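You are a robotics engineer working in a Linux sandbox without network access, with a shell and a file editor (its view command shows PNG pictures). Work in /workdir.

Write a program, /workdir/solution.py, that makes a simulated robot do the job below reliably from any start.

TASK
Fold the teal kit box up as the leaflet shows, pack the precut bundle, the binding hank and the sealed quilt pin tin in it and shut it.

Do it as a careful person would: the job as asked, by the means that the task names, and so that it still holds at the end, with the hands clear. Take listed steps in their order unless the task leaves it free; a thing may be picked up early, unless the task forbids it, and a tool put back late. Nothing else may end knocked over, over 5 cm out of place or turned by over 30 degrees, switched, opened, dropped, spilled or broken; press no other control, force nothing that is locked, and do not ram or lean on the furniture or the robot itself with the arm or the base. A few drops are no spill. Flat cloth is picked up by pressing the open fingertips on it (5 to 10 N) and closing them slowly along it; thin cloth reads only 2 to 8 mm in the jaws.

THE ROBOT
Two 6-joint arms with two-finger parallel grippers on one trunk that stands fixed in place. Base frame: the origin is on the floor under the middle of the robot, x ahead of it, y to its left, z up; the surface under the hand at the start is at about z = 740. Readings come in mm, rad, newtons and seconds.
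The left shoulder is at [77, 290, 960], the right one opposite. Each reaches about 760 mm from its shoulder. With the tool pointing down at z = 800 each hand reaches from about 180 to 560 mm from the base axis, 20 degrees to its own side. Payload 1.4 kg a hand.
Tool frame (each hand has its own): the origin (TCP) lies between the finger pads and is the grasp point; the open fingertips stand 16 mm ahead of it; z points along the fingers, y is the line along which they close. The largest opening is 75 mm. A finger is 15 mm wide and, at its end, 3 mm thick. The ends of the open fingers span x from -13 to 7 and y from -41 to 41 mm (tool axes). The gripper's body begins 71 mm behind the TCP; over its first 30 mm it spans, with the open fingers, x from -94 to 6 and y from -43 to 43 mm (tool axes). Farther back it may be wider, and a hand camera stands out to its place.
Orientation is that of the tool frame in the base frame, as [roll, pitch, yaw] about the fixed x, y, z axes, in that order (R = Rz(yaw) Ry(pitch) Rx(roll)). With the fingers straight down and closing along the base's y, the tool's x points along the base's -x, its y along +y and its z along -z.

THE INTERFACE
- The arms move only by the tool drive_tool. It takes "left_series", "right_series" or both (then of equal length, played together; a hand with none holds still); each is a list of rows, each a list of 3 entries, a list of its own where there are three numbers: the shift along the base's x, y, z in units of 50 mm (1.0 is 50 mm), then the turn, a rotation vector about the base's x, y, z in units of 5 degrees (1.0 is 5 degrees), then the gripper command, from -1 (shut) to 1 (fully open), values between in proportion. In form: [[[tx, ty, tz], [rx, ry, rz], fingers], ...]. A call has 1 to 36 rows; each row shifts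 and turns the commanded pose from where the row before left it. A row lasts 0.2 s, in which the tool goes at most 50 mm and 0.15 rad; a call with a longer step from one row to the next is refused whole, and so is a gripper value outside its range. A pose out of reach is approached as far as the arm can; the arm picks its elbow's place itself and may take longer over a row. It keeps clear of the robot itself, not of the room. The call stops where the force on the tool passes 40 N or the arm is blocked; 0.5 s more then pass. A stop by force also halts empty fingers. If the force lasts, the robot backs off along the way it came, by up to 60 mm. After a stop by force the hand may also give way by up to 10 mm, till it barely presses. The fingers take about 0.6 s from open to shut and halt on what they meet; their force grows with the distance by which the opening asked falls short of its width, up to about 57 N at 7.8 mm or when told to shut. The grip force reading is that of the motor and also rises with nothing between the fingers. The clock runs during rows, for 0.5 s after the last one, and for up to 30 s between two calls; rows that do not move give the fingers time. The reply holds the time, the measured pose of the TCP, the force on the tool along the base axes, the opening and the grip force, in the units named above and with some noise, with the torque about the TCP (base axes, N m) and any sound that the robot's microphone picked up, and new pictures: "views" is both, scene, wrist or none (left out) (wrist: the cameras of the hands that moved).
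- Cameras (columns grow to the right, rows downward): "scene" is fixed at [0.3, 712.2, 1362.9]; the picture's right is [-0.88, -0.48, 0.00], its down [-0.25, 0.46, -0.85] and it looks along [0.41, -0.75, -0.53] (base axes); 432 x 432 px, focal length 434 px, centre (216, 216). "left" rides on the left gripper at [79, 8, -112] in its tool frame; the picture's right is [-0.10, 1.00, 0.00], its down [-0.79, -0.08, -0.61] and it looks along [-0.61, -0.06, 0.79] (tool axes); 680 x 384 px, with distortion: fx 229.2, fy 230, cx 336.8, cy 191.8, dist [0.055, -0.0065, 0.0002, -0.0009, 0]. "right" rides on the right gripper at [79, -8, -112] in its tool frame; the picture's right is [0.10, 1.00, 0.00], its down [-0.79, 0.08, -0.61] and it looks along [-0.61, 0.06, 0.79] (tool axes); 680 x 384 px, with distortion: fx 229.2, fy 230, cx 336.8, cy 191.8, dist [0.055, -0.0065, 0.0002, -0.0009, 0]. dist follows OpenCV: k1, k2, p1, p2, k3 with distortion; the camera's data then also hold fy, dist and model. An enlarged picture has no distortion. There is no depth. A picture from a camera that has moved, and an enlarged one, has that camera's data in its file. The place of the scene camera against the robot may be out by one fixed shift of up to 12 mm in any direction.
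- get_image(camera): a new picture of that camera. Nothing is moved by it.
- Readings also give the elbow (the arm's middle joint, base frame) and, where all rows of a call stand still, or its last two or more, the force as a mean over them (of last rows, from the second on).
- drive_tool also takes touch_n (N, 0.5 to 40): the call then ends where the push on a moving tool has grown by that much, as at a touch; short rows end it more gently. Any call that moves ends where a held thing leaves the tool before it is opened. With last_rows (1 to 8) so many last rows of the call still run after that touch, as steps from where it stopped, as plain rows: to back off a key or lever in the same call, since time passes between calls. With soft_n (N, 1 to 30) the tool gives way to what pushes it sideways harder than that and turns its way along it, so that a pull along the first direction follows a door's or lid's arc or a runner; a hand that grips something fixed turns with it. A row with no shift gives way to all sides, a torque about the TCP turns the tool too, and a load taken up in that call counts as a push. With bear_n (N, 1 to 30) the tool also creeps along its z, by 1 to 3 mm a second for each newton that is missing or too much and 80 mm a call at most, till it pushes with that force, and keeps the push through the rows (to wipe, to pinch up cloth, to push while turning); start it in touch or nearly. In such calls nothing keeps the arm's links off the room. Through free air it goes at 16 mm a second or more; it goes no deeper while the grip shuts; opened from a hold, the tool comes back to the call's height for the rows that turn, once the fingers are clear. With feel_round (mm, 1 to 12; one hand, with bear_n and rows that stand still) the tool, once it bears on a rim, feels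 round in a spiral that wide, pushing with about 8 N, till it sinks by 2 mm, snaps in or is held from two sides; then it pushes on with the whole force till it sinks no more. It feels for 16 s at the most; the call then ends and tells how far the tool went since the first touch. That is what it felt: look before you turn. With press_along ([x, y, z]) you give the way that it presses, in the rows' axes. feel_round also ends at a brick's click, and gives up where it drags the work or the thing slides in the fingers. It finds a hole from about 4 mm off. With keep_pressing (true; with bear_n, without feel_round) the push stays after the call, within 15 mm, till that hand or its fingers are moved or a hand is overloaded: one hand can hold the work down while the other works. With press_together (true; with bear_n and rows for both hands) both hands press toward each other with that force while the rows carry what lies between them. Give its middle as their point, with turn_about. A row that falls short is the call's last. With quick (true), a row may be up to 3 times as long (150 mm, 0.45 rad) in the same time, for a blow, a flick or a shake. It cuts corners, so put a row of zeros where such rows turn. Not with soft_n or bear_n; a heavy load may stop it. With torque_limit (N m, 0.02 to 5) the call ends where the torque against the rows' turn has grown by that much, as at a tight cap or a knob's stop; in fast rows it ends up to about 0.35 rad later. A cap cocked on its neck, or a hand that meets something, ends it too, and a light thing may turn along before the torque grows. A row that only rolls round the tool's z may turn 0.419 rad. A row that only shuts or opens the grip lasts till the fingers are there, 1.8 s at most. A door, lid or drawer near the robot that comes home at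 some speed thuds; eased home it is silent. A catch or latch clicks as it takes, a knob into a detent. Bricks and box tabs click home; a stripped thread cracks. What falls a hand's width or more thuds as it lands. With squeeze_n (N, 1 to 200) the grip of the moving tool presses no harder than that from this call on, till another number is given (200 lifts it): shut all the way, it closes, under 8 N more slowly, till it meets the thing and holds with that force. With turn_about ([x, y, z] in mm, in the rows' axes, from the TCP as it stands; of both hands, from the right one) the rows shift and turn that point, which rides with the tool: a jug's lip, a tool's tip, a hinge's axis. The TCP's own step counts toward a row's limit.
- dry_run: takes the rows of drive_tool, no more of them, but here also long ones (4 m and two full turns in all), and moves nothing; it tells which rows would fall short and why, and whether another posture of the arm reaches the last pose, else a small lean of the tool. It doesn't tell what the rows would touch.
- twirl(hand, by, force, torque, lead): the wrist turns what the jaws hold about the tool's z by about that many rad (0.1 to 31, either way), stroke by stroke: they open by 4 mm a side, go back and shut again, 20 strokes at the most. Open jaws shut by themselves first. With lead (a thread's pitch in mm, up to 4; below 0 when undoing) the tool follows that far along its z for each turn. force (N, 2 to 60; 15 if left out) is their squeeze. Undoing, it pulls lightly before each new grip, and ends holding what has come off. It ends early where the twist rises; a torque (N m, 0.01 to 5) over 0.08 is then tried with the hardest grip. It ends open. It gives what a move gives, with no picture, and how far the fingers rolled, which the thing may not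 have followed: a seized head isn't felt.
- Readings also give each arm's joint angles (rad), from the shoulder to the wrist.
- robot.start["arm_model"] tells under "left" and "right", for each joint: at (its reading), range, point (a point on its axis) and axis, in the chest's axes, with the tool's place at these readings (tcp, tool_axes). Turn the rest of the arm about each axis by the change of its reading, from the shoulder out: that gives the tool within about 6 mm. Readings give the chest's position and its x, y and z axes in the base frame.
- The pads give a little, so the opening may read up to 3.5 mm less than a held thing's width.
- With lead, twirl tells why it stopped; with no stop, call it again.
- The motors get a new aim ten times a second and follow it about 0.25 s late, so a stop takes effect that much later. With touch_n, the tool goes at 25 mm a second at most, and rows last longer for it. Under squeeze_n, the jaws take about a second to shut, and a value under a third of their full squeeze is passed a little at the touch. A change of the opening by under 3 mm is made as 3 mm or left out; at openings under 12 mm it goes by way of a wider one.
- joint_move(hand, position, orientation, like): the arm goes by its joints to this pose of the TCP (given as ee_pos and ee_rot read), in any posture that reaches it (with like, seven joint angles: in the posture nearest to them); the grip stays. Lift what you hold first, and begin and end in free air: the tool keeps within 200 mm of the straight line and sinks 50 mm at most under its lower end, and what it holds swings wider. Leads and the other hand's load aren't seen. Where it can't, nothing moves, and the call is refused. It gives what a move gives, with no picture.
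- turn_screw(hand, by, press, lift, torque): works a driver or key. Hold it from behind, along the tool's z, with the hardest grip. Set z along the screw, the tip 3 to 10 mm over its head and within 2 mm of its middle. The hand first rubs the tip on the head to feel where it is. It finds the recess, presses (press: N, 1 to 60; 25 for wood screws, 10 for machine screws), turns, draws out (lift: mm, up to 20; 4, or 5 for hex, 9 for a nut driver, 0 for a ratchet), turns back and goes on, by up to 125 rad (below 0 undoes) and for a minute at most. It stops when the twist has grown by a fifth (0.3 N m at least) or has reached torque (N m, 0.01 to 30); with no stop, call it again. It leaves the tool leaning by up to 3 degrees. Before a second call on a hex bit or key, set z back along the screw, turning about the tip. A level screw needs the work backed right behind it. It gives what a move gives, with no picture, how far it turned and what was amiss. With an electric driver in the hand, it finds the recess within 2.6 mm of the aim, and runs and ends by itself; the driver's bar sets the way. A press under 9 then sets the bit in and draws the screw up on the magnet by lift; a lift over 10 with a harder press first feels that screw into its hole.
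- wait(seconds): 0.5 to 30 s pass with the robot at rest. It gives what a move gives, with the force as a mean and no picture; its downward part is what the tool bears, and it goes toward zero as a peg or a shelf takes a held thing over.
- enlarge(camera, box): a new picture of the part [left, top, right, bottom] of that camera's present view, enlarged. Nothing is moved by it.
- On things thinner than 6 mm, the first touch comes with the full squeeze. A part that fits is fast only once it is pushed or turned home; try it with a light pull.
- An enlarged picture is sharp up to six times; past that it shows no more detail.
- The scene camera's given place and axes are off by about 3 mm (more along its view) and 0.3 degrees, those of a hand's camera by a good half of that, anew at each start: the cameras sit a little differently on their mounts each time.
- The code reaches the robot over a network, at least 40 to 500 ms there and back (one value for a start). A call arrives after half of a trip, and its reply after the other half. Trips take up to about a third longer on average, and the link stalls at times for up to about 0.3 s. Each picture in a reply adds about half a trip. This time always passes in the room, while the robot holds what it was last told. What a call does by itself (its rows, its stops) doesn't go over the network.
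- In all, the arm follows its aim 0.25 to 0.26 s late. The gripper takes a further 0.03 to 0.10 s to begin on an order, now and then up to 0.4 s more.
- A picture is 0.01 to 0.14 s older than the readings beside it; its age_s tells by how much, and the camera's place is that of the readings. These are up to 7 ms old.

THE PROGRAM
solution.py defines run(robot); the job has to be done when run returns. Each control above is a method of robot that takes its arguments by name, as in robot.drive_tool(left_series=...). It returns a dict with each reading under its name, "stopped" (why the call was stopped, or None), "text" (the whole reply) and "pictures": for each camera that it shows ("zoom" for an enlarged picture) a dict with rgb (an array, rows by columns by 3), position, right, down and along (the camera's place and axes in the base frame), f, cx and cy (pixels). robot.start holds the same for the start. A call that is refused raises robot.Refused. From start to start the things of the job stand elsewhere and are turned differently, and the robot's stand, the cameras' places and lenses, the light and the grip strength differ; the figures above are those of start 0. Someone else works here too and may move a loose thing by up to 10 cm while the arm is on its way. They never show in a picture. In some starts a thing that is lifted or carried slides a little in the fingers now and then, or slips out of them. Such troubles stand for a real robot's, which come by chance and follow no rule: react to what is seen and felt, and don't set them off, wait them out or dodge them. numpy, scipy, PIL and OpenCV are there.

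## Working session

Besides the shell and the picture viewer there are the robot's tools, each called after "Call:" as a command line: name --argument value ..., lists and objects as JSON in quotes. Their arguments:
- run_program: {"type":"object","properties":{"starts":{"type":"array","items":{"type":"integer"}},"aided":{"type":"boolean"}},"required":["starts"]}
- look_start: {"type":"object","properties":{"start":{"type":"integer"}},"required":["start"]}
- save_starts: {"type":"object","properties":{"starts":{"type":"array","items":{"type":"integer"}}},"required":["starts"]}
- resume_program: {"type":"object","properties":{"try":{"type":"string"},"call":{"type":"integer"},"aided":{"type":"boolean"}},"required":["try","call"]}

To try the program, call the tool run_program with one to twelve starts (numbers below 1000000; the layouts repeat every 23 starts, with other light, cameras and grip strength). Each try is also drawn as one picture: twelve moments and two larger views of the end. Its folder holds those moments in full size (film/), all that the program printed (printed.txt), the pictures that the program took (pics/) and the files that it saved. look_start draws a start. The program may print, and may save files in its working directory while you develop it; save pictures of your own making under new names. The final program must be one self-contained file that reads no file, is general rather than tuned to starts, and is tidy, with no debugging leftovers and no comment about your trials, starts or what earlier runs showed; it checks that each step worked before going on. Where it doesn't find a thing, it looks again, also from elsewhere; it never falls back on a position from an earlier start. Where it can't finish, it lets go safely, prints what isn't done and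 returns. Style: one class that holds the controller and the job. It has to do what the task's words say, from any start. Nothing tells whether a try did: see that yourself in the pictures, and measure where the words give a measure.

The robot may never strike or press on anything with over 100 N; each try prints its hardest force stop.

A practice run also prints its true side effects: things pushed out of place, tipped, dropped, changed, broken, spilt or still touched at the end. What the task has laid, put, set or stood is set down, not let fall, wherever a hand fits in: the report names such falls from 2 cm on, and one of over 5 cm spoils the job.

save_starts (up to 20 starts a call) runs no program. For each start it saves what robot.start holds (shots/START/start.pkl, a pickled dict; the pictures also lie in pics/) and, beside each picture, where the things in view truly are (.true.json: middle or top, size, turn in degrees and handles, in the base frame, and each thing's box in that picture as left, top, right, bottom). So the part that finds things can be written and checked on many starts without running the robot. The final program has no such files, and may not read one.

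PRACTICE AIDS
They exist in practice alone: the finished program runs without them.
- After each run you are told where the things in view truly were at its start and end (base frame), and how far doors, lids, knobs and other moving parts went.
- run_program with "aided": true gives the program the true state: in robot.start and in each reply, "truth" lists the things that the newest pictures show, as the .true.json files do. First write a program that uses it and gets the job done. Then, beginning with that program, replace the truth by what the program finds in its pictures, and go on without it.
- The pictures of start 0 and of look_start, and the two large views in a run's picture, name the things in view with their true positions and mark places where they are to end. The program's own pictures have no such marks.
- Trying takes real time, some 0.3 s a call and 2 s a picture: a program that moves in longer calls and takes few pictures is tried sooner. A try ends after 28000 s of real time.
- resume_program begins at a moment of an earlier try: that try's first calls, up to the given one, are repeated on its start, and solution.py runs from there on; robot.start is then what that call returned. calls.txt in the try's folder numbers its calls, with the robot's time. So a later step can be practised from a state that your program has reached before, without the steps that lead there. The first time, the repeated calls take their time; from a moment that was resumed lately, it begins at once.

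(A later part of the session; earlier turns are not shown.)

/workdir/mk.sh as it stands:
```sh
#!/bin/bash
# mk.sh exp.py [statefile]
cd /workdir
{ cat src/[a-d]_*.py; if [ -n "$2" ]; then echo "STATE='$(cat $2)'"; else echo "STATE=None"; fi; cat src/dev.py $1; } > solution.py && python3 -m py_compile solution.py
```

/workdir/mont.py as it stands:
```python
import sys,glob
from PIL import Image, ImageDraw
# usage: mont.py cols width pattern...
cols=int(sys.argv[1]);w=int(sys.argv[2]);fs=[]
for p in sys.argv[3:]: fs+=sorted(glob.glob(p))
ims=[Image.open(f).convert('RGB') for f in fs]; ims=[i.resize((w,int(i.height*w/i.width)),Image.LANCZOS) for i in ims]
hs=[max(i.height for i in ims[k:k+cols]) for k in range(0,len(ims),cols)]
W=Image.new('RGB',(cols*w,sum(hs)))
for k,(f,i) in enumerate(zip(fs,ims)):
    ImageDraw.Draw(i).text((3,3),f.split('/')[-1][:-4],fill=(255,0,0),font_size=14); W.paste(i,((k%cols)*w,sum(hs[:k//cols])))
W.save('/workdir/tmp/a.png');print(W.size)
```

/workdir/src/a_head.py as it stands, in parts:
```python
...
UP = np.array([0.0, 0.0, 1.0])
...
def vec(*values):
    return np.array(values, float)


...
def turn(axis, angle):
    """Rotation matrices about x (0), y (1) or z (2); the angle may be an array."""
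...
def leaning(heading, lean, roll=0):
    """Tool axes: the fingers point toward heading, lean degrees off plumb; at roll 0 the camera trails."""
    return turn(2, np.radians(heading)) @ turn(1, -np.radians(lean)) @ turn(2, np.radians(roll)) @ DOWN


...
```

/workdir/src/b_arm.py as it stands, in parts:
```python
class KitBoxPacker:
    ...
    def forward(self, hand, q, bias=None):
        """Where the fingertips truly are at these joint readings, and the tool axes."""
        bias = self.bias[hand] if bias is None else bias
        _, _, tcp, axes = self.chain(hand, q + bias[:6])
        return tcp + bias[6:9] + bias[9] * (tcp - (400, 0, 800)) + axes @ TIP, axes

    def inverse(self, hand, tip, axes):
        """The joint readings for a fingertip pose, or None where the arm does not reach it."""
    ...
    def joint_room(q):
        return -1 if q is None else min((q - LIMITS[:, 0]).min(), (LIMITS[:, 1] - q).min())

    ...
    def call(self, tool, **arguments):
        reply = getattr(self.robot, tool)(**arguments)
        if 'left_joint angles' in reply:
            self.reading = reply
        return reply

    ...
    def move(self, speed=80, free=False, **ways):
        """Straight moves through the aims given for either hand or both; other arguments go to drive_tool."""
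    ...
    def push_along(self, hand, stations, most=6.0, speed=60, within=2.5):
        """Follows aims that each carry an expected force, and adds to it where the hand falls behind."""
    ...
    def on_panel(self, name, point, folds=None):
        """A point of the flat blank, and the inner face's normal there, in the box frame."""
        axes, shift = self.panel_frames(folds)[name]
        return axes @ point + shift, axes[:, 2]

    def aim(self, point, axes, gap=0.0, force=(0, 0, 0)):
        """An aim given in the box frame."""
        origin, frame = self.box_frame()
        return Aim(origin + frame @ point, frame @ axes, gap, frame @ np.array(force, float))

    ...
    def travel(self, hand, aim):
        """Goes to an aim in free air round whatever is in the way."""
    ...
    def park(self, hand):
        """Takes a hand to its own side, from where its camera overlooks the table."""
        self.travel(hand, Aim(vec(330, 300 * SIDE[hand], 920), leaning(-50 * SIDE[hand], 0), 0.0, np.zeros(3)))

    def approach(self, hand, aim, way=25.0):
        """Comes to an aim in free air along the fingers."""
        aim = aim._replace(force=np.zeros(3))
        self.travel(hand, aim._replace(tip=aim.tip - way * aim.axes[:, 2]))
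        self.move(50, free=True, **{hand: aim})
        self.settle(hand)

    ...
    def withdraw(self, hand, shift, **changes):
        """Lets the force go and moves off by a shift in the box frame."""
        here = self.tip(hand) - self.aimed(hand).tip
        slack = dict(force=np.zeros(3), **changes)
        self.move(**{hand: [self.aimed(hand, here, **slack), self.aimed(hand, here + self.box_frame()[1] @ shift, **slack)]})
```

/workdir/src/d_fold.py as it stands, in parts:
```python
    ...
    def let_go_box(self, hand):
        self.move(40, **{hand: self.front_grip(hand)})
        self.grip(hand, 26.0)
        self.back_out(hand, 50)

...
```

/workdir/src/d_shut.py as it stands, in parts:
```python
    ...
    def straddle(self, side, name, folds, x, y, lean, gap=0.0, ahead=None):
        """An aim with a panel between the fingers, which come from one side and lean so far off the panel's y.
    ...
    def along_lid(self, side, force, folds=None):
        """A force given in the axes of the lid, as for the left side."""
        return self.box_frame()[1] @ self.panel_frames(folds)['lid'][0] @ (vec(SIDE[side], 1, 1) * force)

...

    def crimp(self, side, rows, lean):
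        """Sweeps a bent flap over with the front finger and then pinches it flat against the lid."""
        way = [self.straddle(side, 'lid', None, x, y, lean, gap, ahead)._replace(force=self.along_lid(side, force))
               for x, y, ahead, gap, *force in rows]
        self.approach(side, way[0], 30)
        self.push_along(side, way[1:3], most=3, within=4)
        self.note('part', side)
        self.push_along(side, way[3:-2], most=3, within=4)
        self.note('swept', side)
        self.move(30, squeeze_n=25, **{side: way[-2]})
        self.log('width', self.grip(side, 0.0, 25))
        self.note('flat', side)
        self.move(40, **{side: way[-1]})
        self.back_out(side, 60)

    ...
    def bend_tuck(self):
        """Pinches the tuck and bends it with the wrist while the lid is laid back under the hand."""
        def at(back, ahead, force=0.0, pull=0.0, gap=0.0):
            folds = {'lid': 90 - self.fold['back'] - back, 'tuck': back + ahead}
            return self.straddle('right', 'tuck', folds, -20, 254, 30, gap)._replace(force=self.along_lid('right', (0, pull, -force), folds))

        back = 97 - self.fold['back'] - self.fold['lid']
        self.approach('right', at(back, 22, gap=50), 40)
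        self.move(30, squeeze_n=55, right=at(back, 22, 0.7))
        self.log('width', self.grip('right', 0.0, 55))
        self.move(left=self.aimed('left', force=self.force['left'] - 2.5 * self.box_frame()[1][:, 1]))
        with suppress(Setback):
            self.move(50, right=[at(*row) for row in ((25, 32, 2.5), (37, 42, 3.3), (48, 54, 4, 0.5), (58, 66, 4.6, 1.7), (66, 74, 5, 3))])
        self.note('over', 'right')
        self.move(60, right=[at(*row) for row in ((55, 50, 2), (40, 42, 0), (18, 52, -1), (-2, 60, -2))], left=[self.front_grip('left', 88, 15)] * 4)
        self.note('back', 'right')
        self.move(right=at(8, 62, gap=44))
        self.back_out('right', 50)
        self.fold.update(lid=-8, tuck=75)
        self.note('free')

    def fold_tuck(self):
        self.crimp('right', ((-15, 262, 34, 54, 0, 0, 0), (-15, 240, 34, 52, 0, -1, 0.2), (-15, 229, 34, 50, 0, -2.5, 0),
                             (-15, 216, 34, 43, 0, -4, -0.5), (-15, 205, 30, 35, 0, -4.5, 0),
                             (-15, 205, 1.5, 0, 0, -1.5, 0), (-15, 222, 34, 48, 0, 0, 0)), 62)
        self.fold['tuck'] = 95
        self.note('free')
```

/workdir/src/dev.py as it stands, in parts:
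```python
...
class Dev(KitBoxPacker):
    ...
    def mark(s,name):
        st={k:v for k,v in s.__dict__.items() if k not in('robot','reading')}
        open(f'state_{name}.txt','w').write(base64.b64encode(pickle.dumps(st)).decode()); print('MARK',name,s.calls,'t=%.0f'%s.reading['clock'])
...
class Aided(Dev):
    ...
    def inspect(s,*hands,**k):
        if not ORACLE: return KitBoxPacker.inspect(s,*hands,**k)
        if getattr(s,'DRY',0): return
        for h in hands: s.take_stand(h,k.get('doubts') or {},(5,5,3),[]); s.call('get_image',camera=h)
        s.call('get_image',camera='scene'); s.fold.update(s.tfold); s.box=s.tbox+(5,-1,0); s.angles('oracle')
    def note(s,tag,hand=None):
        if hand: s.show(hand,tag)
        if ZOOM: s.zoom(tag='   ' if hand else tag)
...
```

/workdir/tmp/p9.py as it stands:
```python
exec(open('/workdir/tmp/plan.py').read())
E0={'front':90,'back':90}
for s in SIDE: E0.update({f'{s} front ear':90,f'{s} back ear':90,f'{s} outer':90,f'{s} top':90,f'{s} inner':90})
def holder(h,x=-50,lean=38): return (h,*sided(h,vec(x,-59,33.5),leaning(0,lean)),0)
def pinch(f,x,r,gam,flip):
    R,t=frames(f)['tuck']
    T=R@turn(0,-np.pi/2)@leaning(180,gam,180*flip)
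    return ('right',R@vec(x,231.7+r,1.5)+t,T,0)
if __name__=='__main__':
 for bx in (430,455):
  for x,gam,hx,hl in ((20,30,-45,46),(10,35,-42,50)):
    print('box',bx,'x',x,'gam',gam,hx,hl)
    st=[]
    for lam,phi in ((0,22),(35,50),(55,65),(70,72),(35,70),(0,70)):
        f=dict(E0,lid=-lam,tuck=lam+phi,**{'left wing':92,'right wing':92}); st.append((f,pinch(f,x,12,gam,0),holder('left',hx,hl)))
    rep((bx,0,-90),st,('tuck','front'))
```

```bash
cd /workdir && python3 - <<'E'
p='/workdir/src/d_shut.py'; s=open(p).read()
s=s.replace("def crimp(self, side, rows, lean):","def crimp(self, side, rows, lean, folds=None):").replace("self.straddle(side, 'lid', None, x, y, lean, gap, ahead)._replace(force=self.along_lid(side, force))","self.straddle(side, 'lid', folds, x, y, lean, gap, ahead)._replace(force=self.along_lid(side, force, folds))")
s=s.replace("lid=-8, tuck=75","lid=-15, tuck=73")
a=s.index("        self.crimp('right', ((-15, 262"); b=s.index("        self.fold['tuck'] = 95")
s=s[:a]+"""        self.crimp('right', ((-15, 272, 3, 54, 0, 0, 0), (-15, 246, 3, 52, 0, -0.7, 0), (-15, 234, 3, 48, 0, -2, 0),
                             (-15, 221, 3, 42, 0, -3, 0), (-15, 208, 4, 33, 0, -3, 0),
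                             (-15, 206, 1.5, 0, 0, -1.2, 0), (-15, 222, 24, 48, 0, 0, 0)), 62, {'lid': self.fold['lid'] + 15})
"""+s[b:]
s+='''
    def at_apex(self, opening, lid, tuck, pitch, gap, force=(0, 0, 0)):
        """The right hand's aim with its back fingertip on the lid, so far from the tuck's crease."""
        point = self.on_panel('lid', vec(0, 231.7 - lid, 0), {'lid': 180 - self.fold['back'] - opening})[0]
        axes = turn(0, np.radians(pitch)) @ leaning(180, 20)
        return self.aim(point + (12, 0, 0) - axes[:, 1] * np.sign(axes[1, 1]) * gap / 2, axes, gap, force)
'''
open(p,'w').write(s)
E
cat > src/e1.py <<'E'
def run(robot):
    global TRACE; TRACE=False
    d=Aided(robot); d.fold.update(d.tfold)
    d.fold_tuck(); d.mark('t2')
    d.let_go_box('left'); d.park('right'); d.inspect('left',doubts={'lid':5,'tuck':5}); d.mark('t3')
E
./mk.sh src/e1.py runs/061_start19/state_t1.txt && time python3 dry.py | grep -v width
```

```text
mark t2
mark t3
dry ok
real	0m0.668s
user	0m0.695s
sys	0m0.078s
```

Call:
resume_program --try "061_start19" --call 545 --aided true

```text
start 19: the program ran to its end; ended at 931 s after 28 calls; force stops 0; side effects: none; picture: runs/062_start19/film.png
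truly, at the start (base frame, mm): teal kit box middle [463.0, -45.0, 741.0], turned -81.0 degrees; precut bundle middle [567.0, -341.0, 749.0], turned 65.0 degrees; teal kit box inside top [466.0, -44.0, 743.0], turned -81.0 degrees; binding hank middle [555.0, 411.0, 748.0], turned -178.0 degrees; sealed quilt pin tin middle [630.0, -224.0, 748.0], turned -167.0 degrees; teal kit box left front ear middle [357.0, 61.0, 741.0], turned to -0.0 degrees (shut 90.0, open 0.0); teal kit box left wall top middle [437.0, 113.0, 741.0], turned to 0.0 degrees (shut 90.0, open 0.0); teal kit box left inner wall middle [432.0, 144.0, 741.0], turned to 0.0 degrees (shut 90.0, open 0.0); teal kit box left outer wall middle [442.0, 81.0, 741.0], turned to -0.0 degrees (shut 90.0, open 0.0); teal kit box right front ear middle [396.0, -178.0, 741.0], turned to -0.0 degrees (shut 90.0, open 0.0); teal kit box front wall middle [376.0, -59.0, 741.0], turned to 0.0 degrees (shut 90.0, open 0.0); teal kit box left back ear middle [529.0, 88.0, 741.0], turned to 0.0 degrees (shut 90.0, open 0.0); teal kit box right outer wall middle [483.0, -171.0, 741.0], turned to -0.0 degrees (shut 90.0, open 0.0); teal kit box right wall top middle [488.0, -203.0, 741.0], turned to 0.0 degrees (shut 90.0, open 0.0); teal kit box right inner wall middle [493.0, -234.0, 741.0], turned to 0.0 degrees (shut 90.0, open 0.0); teal kit box back wall middle [550.0, -31.0, 741.0], turned to -0.0 degrees (shut 90.0, open 0.0)
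truly, at the end (base frame, mm): teal kit box middle [425.0, 0.0, 741.0], turned -91.0 degrees; precut bundle middle [567.0, -341.0, 749.0], turned 65.0 degrees; teal kit box inside top [429.0, 0.0, 743.0], turned -91.0 degrees; binding hank middle [555.0, 411.0, 748.0], turned -178.0 degrees; sealed quilt pin tin middle [630.0, -224.0, 748.0], turned -167.0 degrees; teal kit box tuck flap middle [481.0, -1.0, 915.0], turned to 94.7 degrees (shut 90.0, open 0.0); teal kit box left lid wing middle [476.0, 85.0, 861.0], turned to 92.8 degrees (shut 90.0, open 0.0); teal kit box lid middle [495.0, -1.0, 856.0], turned to -12.5 degrees (shut 90.0, open 0.0); teal kit box left wall top middle [427.0, 96.0, 800.0], turned to 80.0 degrees (shut 90.0, open 0.0); teal kit box left inner wall middle [426.0, 92.0, 772.0], turned to 99.2 degrees (shut 90.0, open 0.0); teal kit box left outer wall middle [427.0, 99.0, 771.0], turned to 89.6 degrees (shut 90.0, open 0.0); teal kit box right lid wing middle [472.0, -86.0, 861.0], turned to 93.7 degrees (shut 90.0, open 0.0); teal kit box front wall middle [365.0, 2.0, 770.0], turned to 89.3 degrees (shut 90.0, open 0.0); teal kit box back wall middle [483.0, -1.0, 771.0], turned to 90.6 degrees (shut 90.0, open 0.0); teal kit box right wall top middle [423.0, -95.0, 800.0], turned to 88.1 degrees (shut 90.0, open 0.0); teal kit box right inner wall middle [423.0, -91.0, 771.0], turned to 91.2 degrees (shut 90.0, open 0.0)
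truly, parts that move: teal kit box left front ear turns from 90 (shut) to 0 (open) degrees: -0 at the start, -0 to -0 on the way, -0 at the end; teal kit box left wall top turns from 90 (shut) to 0 (open) degrees: 0 at the start, 0 to 80 on the way, 80 at the end; teal kit box left inner wall turns from 90 (shut) to 0 (open) degrees: 0 at the start, 0 to 99.2 on the way, 99.2 at the end; teal kit box left outer wall turns from 90 (shut) to 0 (open) degrees: -0 at the start, -0 to 89.6 on the way, 89.6 at the end; teal kit box right front ear turns from 90 (shut) to 0 (open) degrees: -0 at the start, -0 to 89.5 on the way, 89.5 at the end; teal kit box front wall turns from 90 (shut) to 0 (open) degrees: 0 at the start, 0 to 90 on the way, 89.3 at the end; teal kit box left back ear turns from 90 (shut) to 0 (open) degrees: 0 at the start, 0 to 0 on the way, 0 at the end; teal kit box right outer wall turns from 90 (shut) to 0 (open) degrees: -0 at the start, -0 to 89.5 on the way, 89.5 at the end
part r p=[ 13.7  77.7 179. ] err=[-0.3  2.2  2.2] F=[ 0.   0.  -2.3] w=49.7
    [421.  -2. -91.]  front=89 back=91 lid=-14 tuck=104 lfe=90? lbe=90? lw=93 lo=90 lt=80 li=99 rfe=90 rbe=90? rw=94 ro=90? rt=88? ri=91
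swept r p=[ 15.3  73.4 154.4] err=[1.7 5.6 3.7] F=[ 0.   0.1 -4. ] w=32.9
    [421.  -2. -91.]  lid=-16 tuck=146
width 5.9
flat r p=[ 14.3  52.6 150.9] err=[-0.7 -2.2  2.5] F=[ 0.   0.  -1.2] w=5.9
    [421.  -2. -91.]  lid=1 tuck=172
free [421.  -2. -91.] 1 front=89 lid=-11 tuck=95
MARK t2 564 t=914
  >> ["left hand out of reach, approached as far as the arm can: row 1 (row 1: the arm can't take that pose from this posture; short by 0.0 mm and 0.052 rad)"]
resync left [ -6.6 -34.4  19.4 -22.1 -37.4 -59.8]
oracle [425.   0. -91.]  lid=-12
MARK t3 573 t=931
```

```bash
cd /workdir && python3 - <<'E'
p='/workdir/src/d_shut.py'; s=open(p).read()
s=s[:s.index("    def at_apex")]
s+='''    def astride(self, rows):
        """Aims of the right hand astride the tuck's crease.

        A row has the lid's opening, the back fingertip's place down the lid or past the crease, the tool's pitch,
        the gap and the force.
        """
        way = []
        for opening, down, past, pitch, gap, *force in rows:
            point = self.on_panel('lid', vec(0, 231.7 - down, 0), {'lid': 180 - self.fold['back'] - opening})[0]
            pitched = turn(0, np.radians(pitch))
            way.append(self.aim(point - pitched @ (0, gap / 2, past), pitched @ leaning(180, 12), gap, (0, *force)))
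        return way

    def shut_lid(self):
        start = 180 - self.fold['back'] - self.fold['lid']
        way = self.astride([(opening, 0, 20, 48, 74, -0.8, -2) for opening in np.linspace(start - 3, 50, 6)])
        self.approach('right', way[0]._replace(tip=way[0].tip + 14 * UP), 55)
        self.move(30, right=way[:3])
        self.note('p1', 'right')
        self.move(30, right=way[3:])
        self.note('p2', 'right')
        self.move(30, right=self.astride(((42, 26, 0, 36, 74, -1, -1.5), (34, 42, 0, 18, 74, -1, -2))))
        self.note('p3', 'right')
        self.call('get_image', camera='left')
        self.move(20, right=self.astride(((32, 44, 0, 16, 50, 0.5, -2.2),)))
        self.note('p4', 'right')
        self.call('get_image', camera='left')
        self.move(20, right=self.astride(((23, 45, 0, 12, 46, 0.5, -2.8), (13, 45, 0, 7, 45, 0.5, -3.2))))
        self.note('p5', 'right')
        self.call('get_image', camera='left')
        self.move(20, right=self.astride(((12, 45, 0, 7, 74, 0, -3), (0, 35, 0, 5, 74, 0, -6))))
        self.note('p6', 'right')
        self.call('get_image', camera='left')
        self.move(20, right=self.astride(((0, 35, 0, 5, 74, 0, -14),)))
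        self.note('p7', 'right')
        self.withdraw('right', (0, 0, 80))
        self.note('free')
        self.call('get_image', camera='left')
'''
open(p,'w').write(s)
E
cat > src/e1.py <<'E'
def run(robot):
    global TRACE; TRACE=False
    d=Aided(robot); d.fold.update(d.tfold)
    d.travel('left',d.aim(vec(-215,-45,50),leaning(0,35),0))
    d.shut_lid(); d.mark('shut')
E
./mk.sh src/e1.py runs/062_start19/state_t3.txt && python3 dry.py -v | grep -v width
```

```text
    run 1249 left 15 [-215.  -45.   50.] room 0.27 [ 38.  55. 216.]
    approach 490 right 21 [ 11.  28. 182.] room 0.34 [31. 55. 80.]
    approach 491 right 6 [ -0.  68. 146.] room 1.08 [ 5. 55. 61.]
    shut_lid 1159 right 11 [ -0.  29. 132.] room 1.08 [-9. 55. 59.]
    shut_lid 1161 right 12 [ -0. -24. 107.] room 0.98 [-6. 54. 61.]
    shut_lid 1163 right 7 [ -0. -36.  90.] room 0.91 [15. 55. 63.]
    shut_lid 1166 right 4 [ -0. -25.  91.] room 0.84 [20. 55. 64.]
    shut_lid 1169 right 6 [ -0. -31.  74.] room 0.70 [11. 55. 62.]
    shut_lid 1172 right 9 [ -0. -58.  58.] room 0.71 [14. 55. 61.]
    shut_lid 1175 right 3 [ -0. -58.  58.] room 0.76 [31. 55. 61.]
    withdraw 501 right 10 [ -0. -58. 138.] room 0.49 [31. 55. 60.]
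mark shut
dry ok
```

Call:
resume_program --try "062_start19" --call 573 --aided true

```text
start 19: the program ran to its end; ended at 966 s after 26 calls; force stops 0; side effects: kit box lid is still touched; kit box flap is still touched; picture: runs/063_start19/film.png
truly, at the start (base frame, mm): teal kit box middle [463.0, -45.0, 741.0], turned -81.0 degrees; precut bundle middle [567.0, -341.0, 749.0], turned 65.0 degrees; teal kit box inside top [466.0, -44.0, 743.0], turned -81.0 degrees; binding hank middle [555.0, 411.0, 748.0], turned -178.0 degrees; sealed quilt pin tin middle [630.0, -224.0, 748.0], turned -167.0 degrees; teal kit box left front ear middle [357.0, 61.0, 741.0], turned to -0.0 degrees (shut 90.0, open 0.0); teal kit box left wall top middle [437.0, 113.0, 741.0], turned to 0.0 degrees (shut 90.0, open 0.0); teal kit box left inner wall middle [432.0, 144.0, 741.0], turned to 0.0 degrees (shut 90.0, open 0.0); teal kit box left outer wall middle [442.0, 81.0, 741.0], turned to -0.0 degrees (shut 90.0, open 0.0); teal kit box right front ear middle [396.0, -178.0, 741.0], turned to -0.0 degrees (shut 90.0, open 0.0); teal kit box front wall middle [376.0, -59.0, 741.0], turned to 0.0 degrees (shut 90.0, open 0.0); teal kit box left back ear middle [529.0, 88.0, 741.0], turned to 0.0 degrees (shut 90.0, open 0.0); teal kit box right outer wall middle [483.0, -171.0, 741.0], turned to -0.0 degrees (shut 90.0, open 0.0); teal kit box right wall top middle [488.0, -203.0, 741.0], turned to 0.0 degrees (shut 90.0, open 0.0); teal kit box right inner wall middle [493.0, -234.0, 741.0], turned to 0.0 degrees (shut 90.0, open 0.0); teal kit box back wall middle [550.0, -31.0, 741.0], turned to -0.0 degrees (shut 90.0, open 0.0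)
truly, at the end (base frame, mm): teal kit box middle [415.0, -5.0, 799.0], turned -92.0 degrees; precut bundle middle [567.0, -341.0, 749.0], turned 65.0 degrees; binding hank middle [555.0, 411.0, 748.0], turned -178.0 degrees; sealed quilt pin tin middle [630.0, -224.0, 748.0], turned -167.0 degrees; teal kit box lid middle [421.0, -4.0, 923.0], turned to 8.6 degrees (shut 90.0, open 0.0); teal kit box tuck flap middle [378.0, -2.0, 952.0], turned to 115.9 degrees (shut 90.0, open 0.0); teal kit box back wall middle [460.0, -6.0, 846.0], turned to 90.9 degrees (shut 90.0, open 0.0); teal kit box right lid wing middle [399.0, -89.0, 914.0], turned to 93.6 degrees (shut 90.0, open 0.0); teal kit box left lid wing middle [405.0, 82.0, 913.0], turned to 92.7 degrees (shut 90.0, open 0.0); teal kit box left wall top middle [398.0, 91.0, 853.0], turned to 80.0 degrees (shut 90.0, open 0.0); teal kit box front wall middle [349.0, -2.0, 806.0], turned to 89.4 degrees (shut 90.0, open 0.0); teal kit box left outer wall middle [408.0, 94.0, 826.0], turned to 89.6 degrees (shut 90.0, open 0.0)
truly, parts that move: teal kit box left front ear turns from 90 (shut) to 0 (open) degrees: -0 at the start, -0 to -0 on the way, -0 at the end; teal kit box left wall top turns from 90 (shut) to 0 (open) degrees: 0 at the start, 0 to 80 on the way, 80 at the end; teal kit box left inner wall turns from 90 (shut) to 0 (open) degrees: 0 at the start, 0 to 99.2 on the way, 99.2 at the end; teal kit box left outer wall turns from 90 (shut) to 0 (open) degrees: -0 at the start, -0 to 89.6 on the way, 89.6 at the end; teal kit box right front ear turns from 90 (shut) to 0 (open) degrees: -0 at the start, -0 to -0 on the way, -0 at the end; teal kit box front wall turns from 90 (shut) to 0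 (open) degrees: 0 at the start, 0 to 89.4 on the way, 89.4 at the end; teal kit box left back ear turns from 90 (shut) to 0 (open) degrees: 0 at the start, 0 to 89.5 on the way, 89.5 at the end; teal kit box right outer wall turns from 90 (shut) to 0 (open) degrees: -0 at the start, -0 to 89.5 on the way, 89.5 at the end
p1 r p=[ -1.1  31.4 138.5] err=[-1.1  2.7  6.9] F=[-0.  -0.8 -2. ] w=74.5
    [425.   0. -91.]  front=89 back=91 lid=6 tuck=95 lfe=90? lbe=90? lw=93 lo=90 lt=80 li=99 rfe=90? rbe=90? rw=94 ro=90? rt=88 ri=91
p2 r p=[  0.  -26.  107.8] err=[ 0.  -2.1  0.3] F=[-0.  -0.8 -2. ] w=74.5
    [424.   0. -91.] 1 lid=39
p3 r p=[ -3.7 -25.6 100.3] err=[-3.7 10.5 10.2] F=[-0. -1. -2.] w=74.5
    [421.   1. -91.]  lid=44
p4 r p=[ -4.7 -10.  104.2] err=[-4.7 14.6 12.8] F=[-0.   0.5 -2.2] w=49.7
    [414.   1. -91.]  lid=34 tuck=125
p5 r p=[-4.2 -4.  92.9] err=[-4.2 27.3 18.8] F=[ 0.   0.5 -3.2] w=45.1
    [413.   2. -91.]  lid=37 tuck=140
p6 r p=[ -5.9 -22.6  76.1] err=[-5.9 35.4 18.1] F=[ 0.  0. -6.] w=72.4
    [398.   4. -92.]  tuck=112
p7 r p=[ -3.8 -20.2  70.7] err=[-3.8 37.8 12.7] F=[  0.   0. -14.] w=72.8
    [398.   4. -92.]  lid=40 tuck=117
free [416.  -4. -92.] 20 lid=9 tuck=116
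MARK shut 599 t=965
```

```bash
cd /workdir && ls runs/063_start19/*.png | tr '\n' ' '; python3 mont.py 2 680 runs/063_start19/p*_left.png
```

```text
runs/063_start19/film.png runs/063_start19/p126_zoom.png runs/063_start19/p127_zoom.png runs/063_start19/p128_zoom.png runs/063_start19/p129_left.png runs/063_start19/p130_zoom.png runs/063_start19/p131_left.png runs/063_start19/p132_zoom.png runs/063_start19/p133_left.png runs/063_start19/p134_zoom.png runs/063_start19/p135_left.png runs/063_start19/p136_zoom.png runs/063_start19/p137_zoom.png runs/063_start19/p138_left.png (1360, 1152)
```

View /workdir/tmp/a.png

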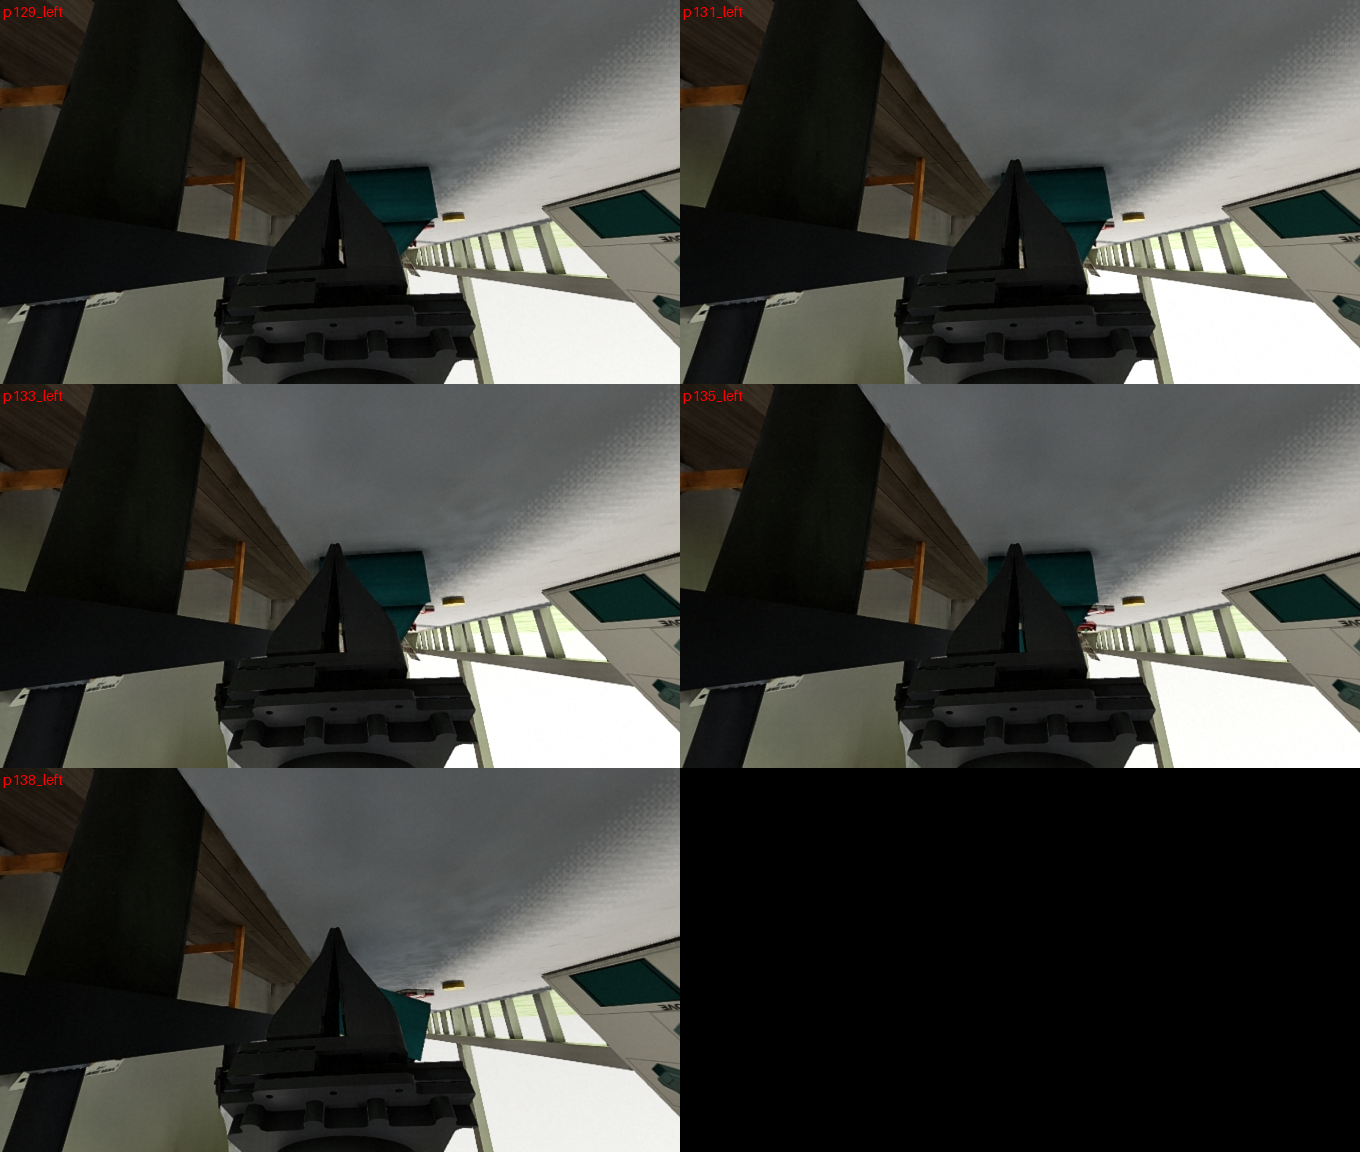

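```bash
cd /workdir && python3 - <<'E'
p='/workdir/src/d_shut.py'; s=open(p).read()
s=s[:s.index("    def shut_lid")]
s+='''    def shut_lid(self):
        start = 180 - self.fold['back'] - self.fold['lid']
        way = self.astride([(opening, 0, 20, 48, 74, -0.8, -2) for opening in np.linspace(start - 3, 50, 6)])
        self.approach('right', way[0]._replace(tip=way[0].tip + 14 * UP), 55)
        self.move(30, right=way)
        self.push_along('right', self.astride(((43, 22, 0, 40, 74, -1.4, -2.6), (37, 24, 0, 30, 74, -1.5, -3))), most=4, speed=30)
        self.note('p3', 'right')
        self.push_along('right', self.astride(((36, 24, 0, 26, 46, -1.4, -3), (35, 24, 0, 26, 30, -1.2, -3.2))), most=4, speed=30)
        self.note('p4', 'right')
        self.call('get_image', camera='left')
        self.push_along('right', self.astride(((27, 24, 0, 32, 30, -1, -3.6), (18, 24, 0, 38, 30, -0.8, -4))), most=4, speed=30)
        self.note('p5', 'right')
        self.call('get_image', camera='left')
        self.push_along('right', self.astride(((15, 24, 0, 20, 40, -0.8, -4.2), (12, 24, 0, 6, 56, -0.6, -4.4), (0, 24, 0, 4, 60, 0, -5))), most=6, speed=30)
        self.note('p6', 'right')
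        self.call('get_image', camera='left')
        self.move(20, right=self.astride(((0, 24, 0, 4, 60, 0, -14),)))
        self.note('p7', 'right')
        self.withdraw('right', (0, 0, 110))
        self.note('free')
        self.call('get_image', camera='left')
'''
open(p,'w').write(s)
E
cat > src/e1.py <<'E'
def run(robot):
    global TRACE; TRACE=False
    d=Aided(robot); d.fold.update(d.tfold)
    d.travel('left',d.aim(vec(-185,-30,140),leaning(0,35),75))
    d.shut_lid(); d.mark('shut')
E
./mk.sh src/e1.py runs/062_start19/state_t3.txt && python3 dry.py | grep -v width
```

```text
mark shut
dry ok
```

Call:
resume_program --try "062_start19" --call 573 --aided true

```text
start 19: the program crashed; ended at 958 s after 12 calls; force stops 0; side effects: kit box lid is still touched; kit box flap is still touched; picture: runs/064_start19/film.png
truly, at the start (base frame, mm): teal kit box middle [463.0, -45.0, 741.0], turned -81.0 degrees; precut bundle middle [567.0, -341.0, 749.0], turned 65.0 degrees; teal kit box inside top [466.0, -44.0, 743.0], turned -81.0 degrees; binding hank middle [555.0, 411.0, 748.0], turned -178.0 degrees; sealed quilt pin tin middle [630.0, -224.0, 748.0], turned -167.0 degrees; teal kit box left front ear middle [357.0, 61.0, 741.0], turned to -0.0 degrees (shut 90.0, open 0.0); teal kit box left wall top middle [437.0, 113.0, 741.0], turned to 0.0 degrees (shut 90.0, open 0.0); teal kit box left inner wall middle [432.0, 144.0, 741.0], turned to 0.0 degrees (shut 90.0, open 0.0); teal kit box left outer wall middle [442.0, 81.0, 741.0], turned to -0.0 degrees (shut 90.0, open 0.0); teal kit box right front ear middle [396.0, -178.0, 741.0], turned to -0.0 degrees (shut 90.0, open 0.0); teal kit box front wall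 middle [376.0, -59.0, 741.0], turned to 0.0 degrees (shut 90.0, open 0.0); teal kit box left back ear middle [529.0, 88.0, 741.0], turned to 0.0 degrees (shut 90.0, open 0.0); teal kit box right outer wall middle [483.0, -171.0, 741.0], turned to -0.0 degrees (shut 90.0, open 0.0); teal kit box right wall top middle [488.0, -203.0, 741.0], turned to 0.0 degrees (shut 90.0, open 0.0); teal kit box right inner wall middle [493.0, -234.0, 741.0], turned to 0.0 degrees (shut 90.0, open 0.0); teal kit box back wall middle [550.0, -31.0, 741.0], turned to -0.0 degrees (shut 90.0, open 0.0)
truly, at the end (base frame, mm): teal kit box middle [388.0, 1.0, 741.0], turned -91.0 degrees; precut bundle middle [567.0, -341.0, 749.0], turned 65.0 degrees; teal kit box inside top [392.0, 1.0, 743.0], turned -91.0 degrees; binding hank middle [555.0, 411.0, 748.0], turned -178.0 degrees; sealed quilt pin tin middle [630.0, -224.0, 748.0], turned -167.0 degrees; teal kit box tuck flap middle [369.0, 2.0, 853.0], turned to 147.4 degrees (shut 90.0, open 0.0); teal kit box lid middle [404.0, 1.0, 839.0], turned to 45.3 degrees (shut 90.0, open 0.0); teal kit box right lid wing middle [387.0, -84.0, 824.0], turned to 93.6 degrees (shut 90.0, open 0.0); teal kit box left lid wing middle [390.0, 87.0, 824.0], turned to 92.7 degrees (shut 90.0, open 0.0); teal kit box front wall middle [329.0, 3.0, 770.0], turned to 89.4 degrees (shut 90.0, open 0.0); teal kit box back wall middle [447.0, 0.0, 771.0], turned to 91.3 degrees (shut 90.0, open 0.0); teal kit box right wall top middle [387.0, -94.0, 800.0], turned to 88.1 degrees (shut 90.0, open 0.0); teal kit box left wall top middle [390.0, 97.0, 800.0], turned to 80.0 degrees (shut 90.0, open 0.0); teal kit box right inner wall middle [387.0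, -90.0, 771.0], turned to 91.2 degrees (shut 90.0, open 0.0); teal kit box left inner wall middle [390.0, 93.0, 772.0], turned to 99.2 degrees (shut 90.0, open 0.0); teal kit box right front ear middle [353.0, -93.0, 769.0], turned to 89.5 degrees (shut 90.0, open 0.0)
truly, parts that move: teal kit box left front ear turns from 90 (shut) to 0 (open) degrees: -0 at the start, -0 to -0 on the way, -0 at the end; teal kit box left wall top turns from 90 (shut) to 0 (open) degrees: 0 at the start, 0 to 80 on the way, 80 at the end; teal kit box left inner wall turns from 90 (shut) to 0 (open) degrees: 0 at the start, 0 to 99.2 on the way, 99.2 at the end; teal kit box left outer wall turns from 90 (shut) to 0 (open) degrees: -0 at the start, -0 to 89.6 on the way, 89.6 at the end; teal kit box right front ear turns from 90 (shut) to 0 (open) degrees: -0 at the start, -0 to 89.5 on the way, 89.5 at the end; teal kit box front wall turns from 90 (shut) to 0 (open) degrees: 0 at the start, 0 to 89.4 on the way, 89.4 at the end; teal kit box left back ear turns from 90 (shut) to 0 (open) degrees: 0 at the start, 0 to 0 on the way, 0 at the end; teal kit box right outer wall turns from 90 (shut) to 0 (open) degrees: -0 at the start, -0 to 89.5 on the way, 89.5 at the end
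p3 r p=[  0.1 -46.2  96. ] err=[-2.4 -2.6 -0.1] F=[ 0.  -1.1 -2.1] w=74.2
    [412.  -1. -91.]  front=89 back=91 lid=48 tuck=94 lfe=90? lbe=90? lw=93 lo=90? lt=80 li=99 rfe=90 rbe=90? rw=94 ro=90? rt=88 ri=91
  >> ['stopped in row 3 (right hand): the held thing left the tool; the commanded pose is now the measured one']
Traceback (most recent call last):
  File "solution.py", line 1246, in run
    d.shut_lid(); d.mark('shut')
    ~~~~~~~~~~^^
  File "solution.py", line 1162, in shut_lid
    self.push_along('right', self.astride(((36, 24, 0, 26, 46, -1.4, -3), (35, 24, 0, 26, 30, -1.2, -3.2))), most=4, speed=30)
    ~~~~~~~~~~~~~~~^^^^^^^^^^^^^^^^^^^^^^^^^^^^^^^^^^^^^^^^^^^^^^^^^^^^^^^^^^^^^^^^^^^^^^^^^^^^^^^^^^^^^^^^^^^^^^^^^^^^^^^^^^^
  File "solution.py", line 337, in push_along
    self.move(speed, **{hand: aim._replace(tip=aim.tip + offset, force=aim.force + extra * way)})
    ~~~~~~~~~^^^^^^^^^^^^^^^^^^^^^^^^^^^^^^^^^^^^^^^^^^^^^^^^^^^^^^^^^^^^^^^^^^^^^^^^^^^^^^^^^^^^
  File "solution.py", line 318, in move
    self.play(paths, free, **options)
    ~~~~~~~~~^^^^^^^^^^^^^^^^^^^^^^^^
  File "solution.py", line 288, in play
    raise Setback(f'a move was cut short ({reply["stopped"] or "out of reach"})')
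<run_path>.Setback: a move was cut short (stopped in row 3 (right hand): the held thing left the tool; the commanded pose is now the measured one)
```

```bash
cd /workdir
cat > tmp/p11.py <<'E'
__name__='x'
exec(open('/workdir/tmp/p9.py').read())
d.box=vec(426,0,-90)
for p in ((20,85,215),(20,72,150)):
  print(p)
  for pitch in (0,8,15,22,30):
    print(pitch,' '.join('%5.2f'%d.joint_room(d.inverse('right',*d.aim(vec(*p),turn(0,np.radians(pitch))@leaning(180,l))[:2])) for l in (15,25,35,45,55)))
print('low')
for pitch in (45,52,58,64,70):
    print(pitch,' '.join('%5.2f'%d.joint_room(d.inverse('right',*d.aim(vec(15,-30,75),turn(0,np.radians(pitch))@leaning(180,l))[:2])) for l in (15,25,35,45,55,62)))
E
python3 tmp/p11.py
```

```text
(20, 85, 215)
0 -1.00 -1.00 -1.00  0.18  0.43
8 -1.00 -1.00  0.26  0.48  0.65
15 -1.00  0.32  0.52  0.68  0.74
22  0.36  0.57  0.73  0.86  0.78
30  0.63  0.80  0.93  0.94  0.83
(20, 72, 150)
0 -1.00  0.09  0.36  0.56  0.65
8  0.19  0.44  0.63  0.78  0.70
15  0.47  0.67  0.82  0.93  0.75
22  0.69  0.85  0.99  0.98  0.79
30  0.89  1.01  0.97  0.95  0.84
low
45  0.82  0.68  0.57  0.50  0.47  0.37
52  0.75  0.61  0.51  0.44  0.28  0.19
58  0.70  0.57  0.42  0.25  0.11  0.04
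64  0.65  0.42  0.22  0.06 -1.00 -1.00
70  0.42  0.20 -1.00 -1.00 -1.00 -1.00
```

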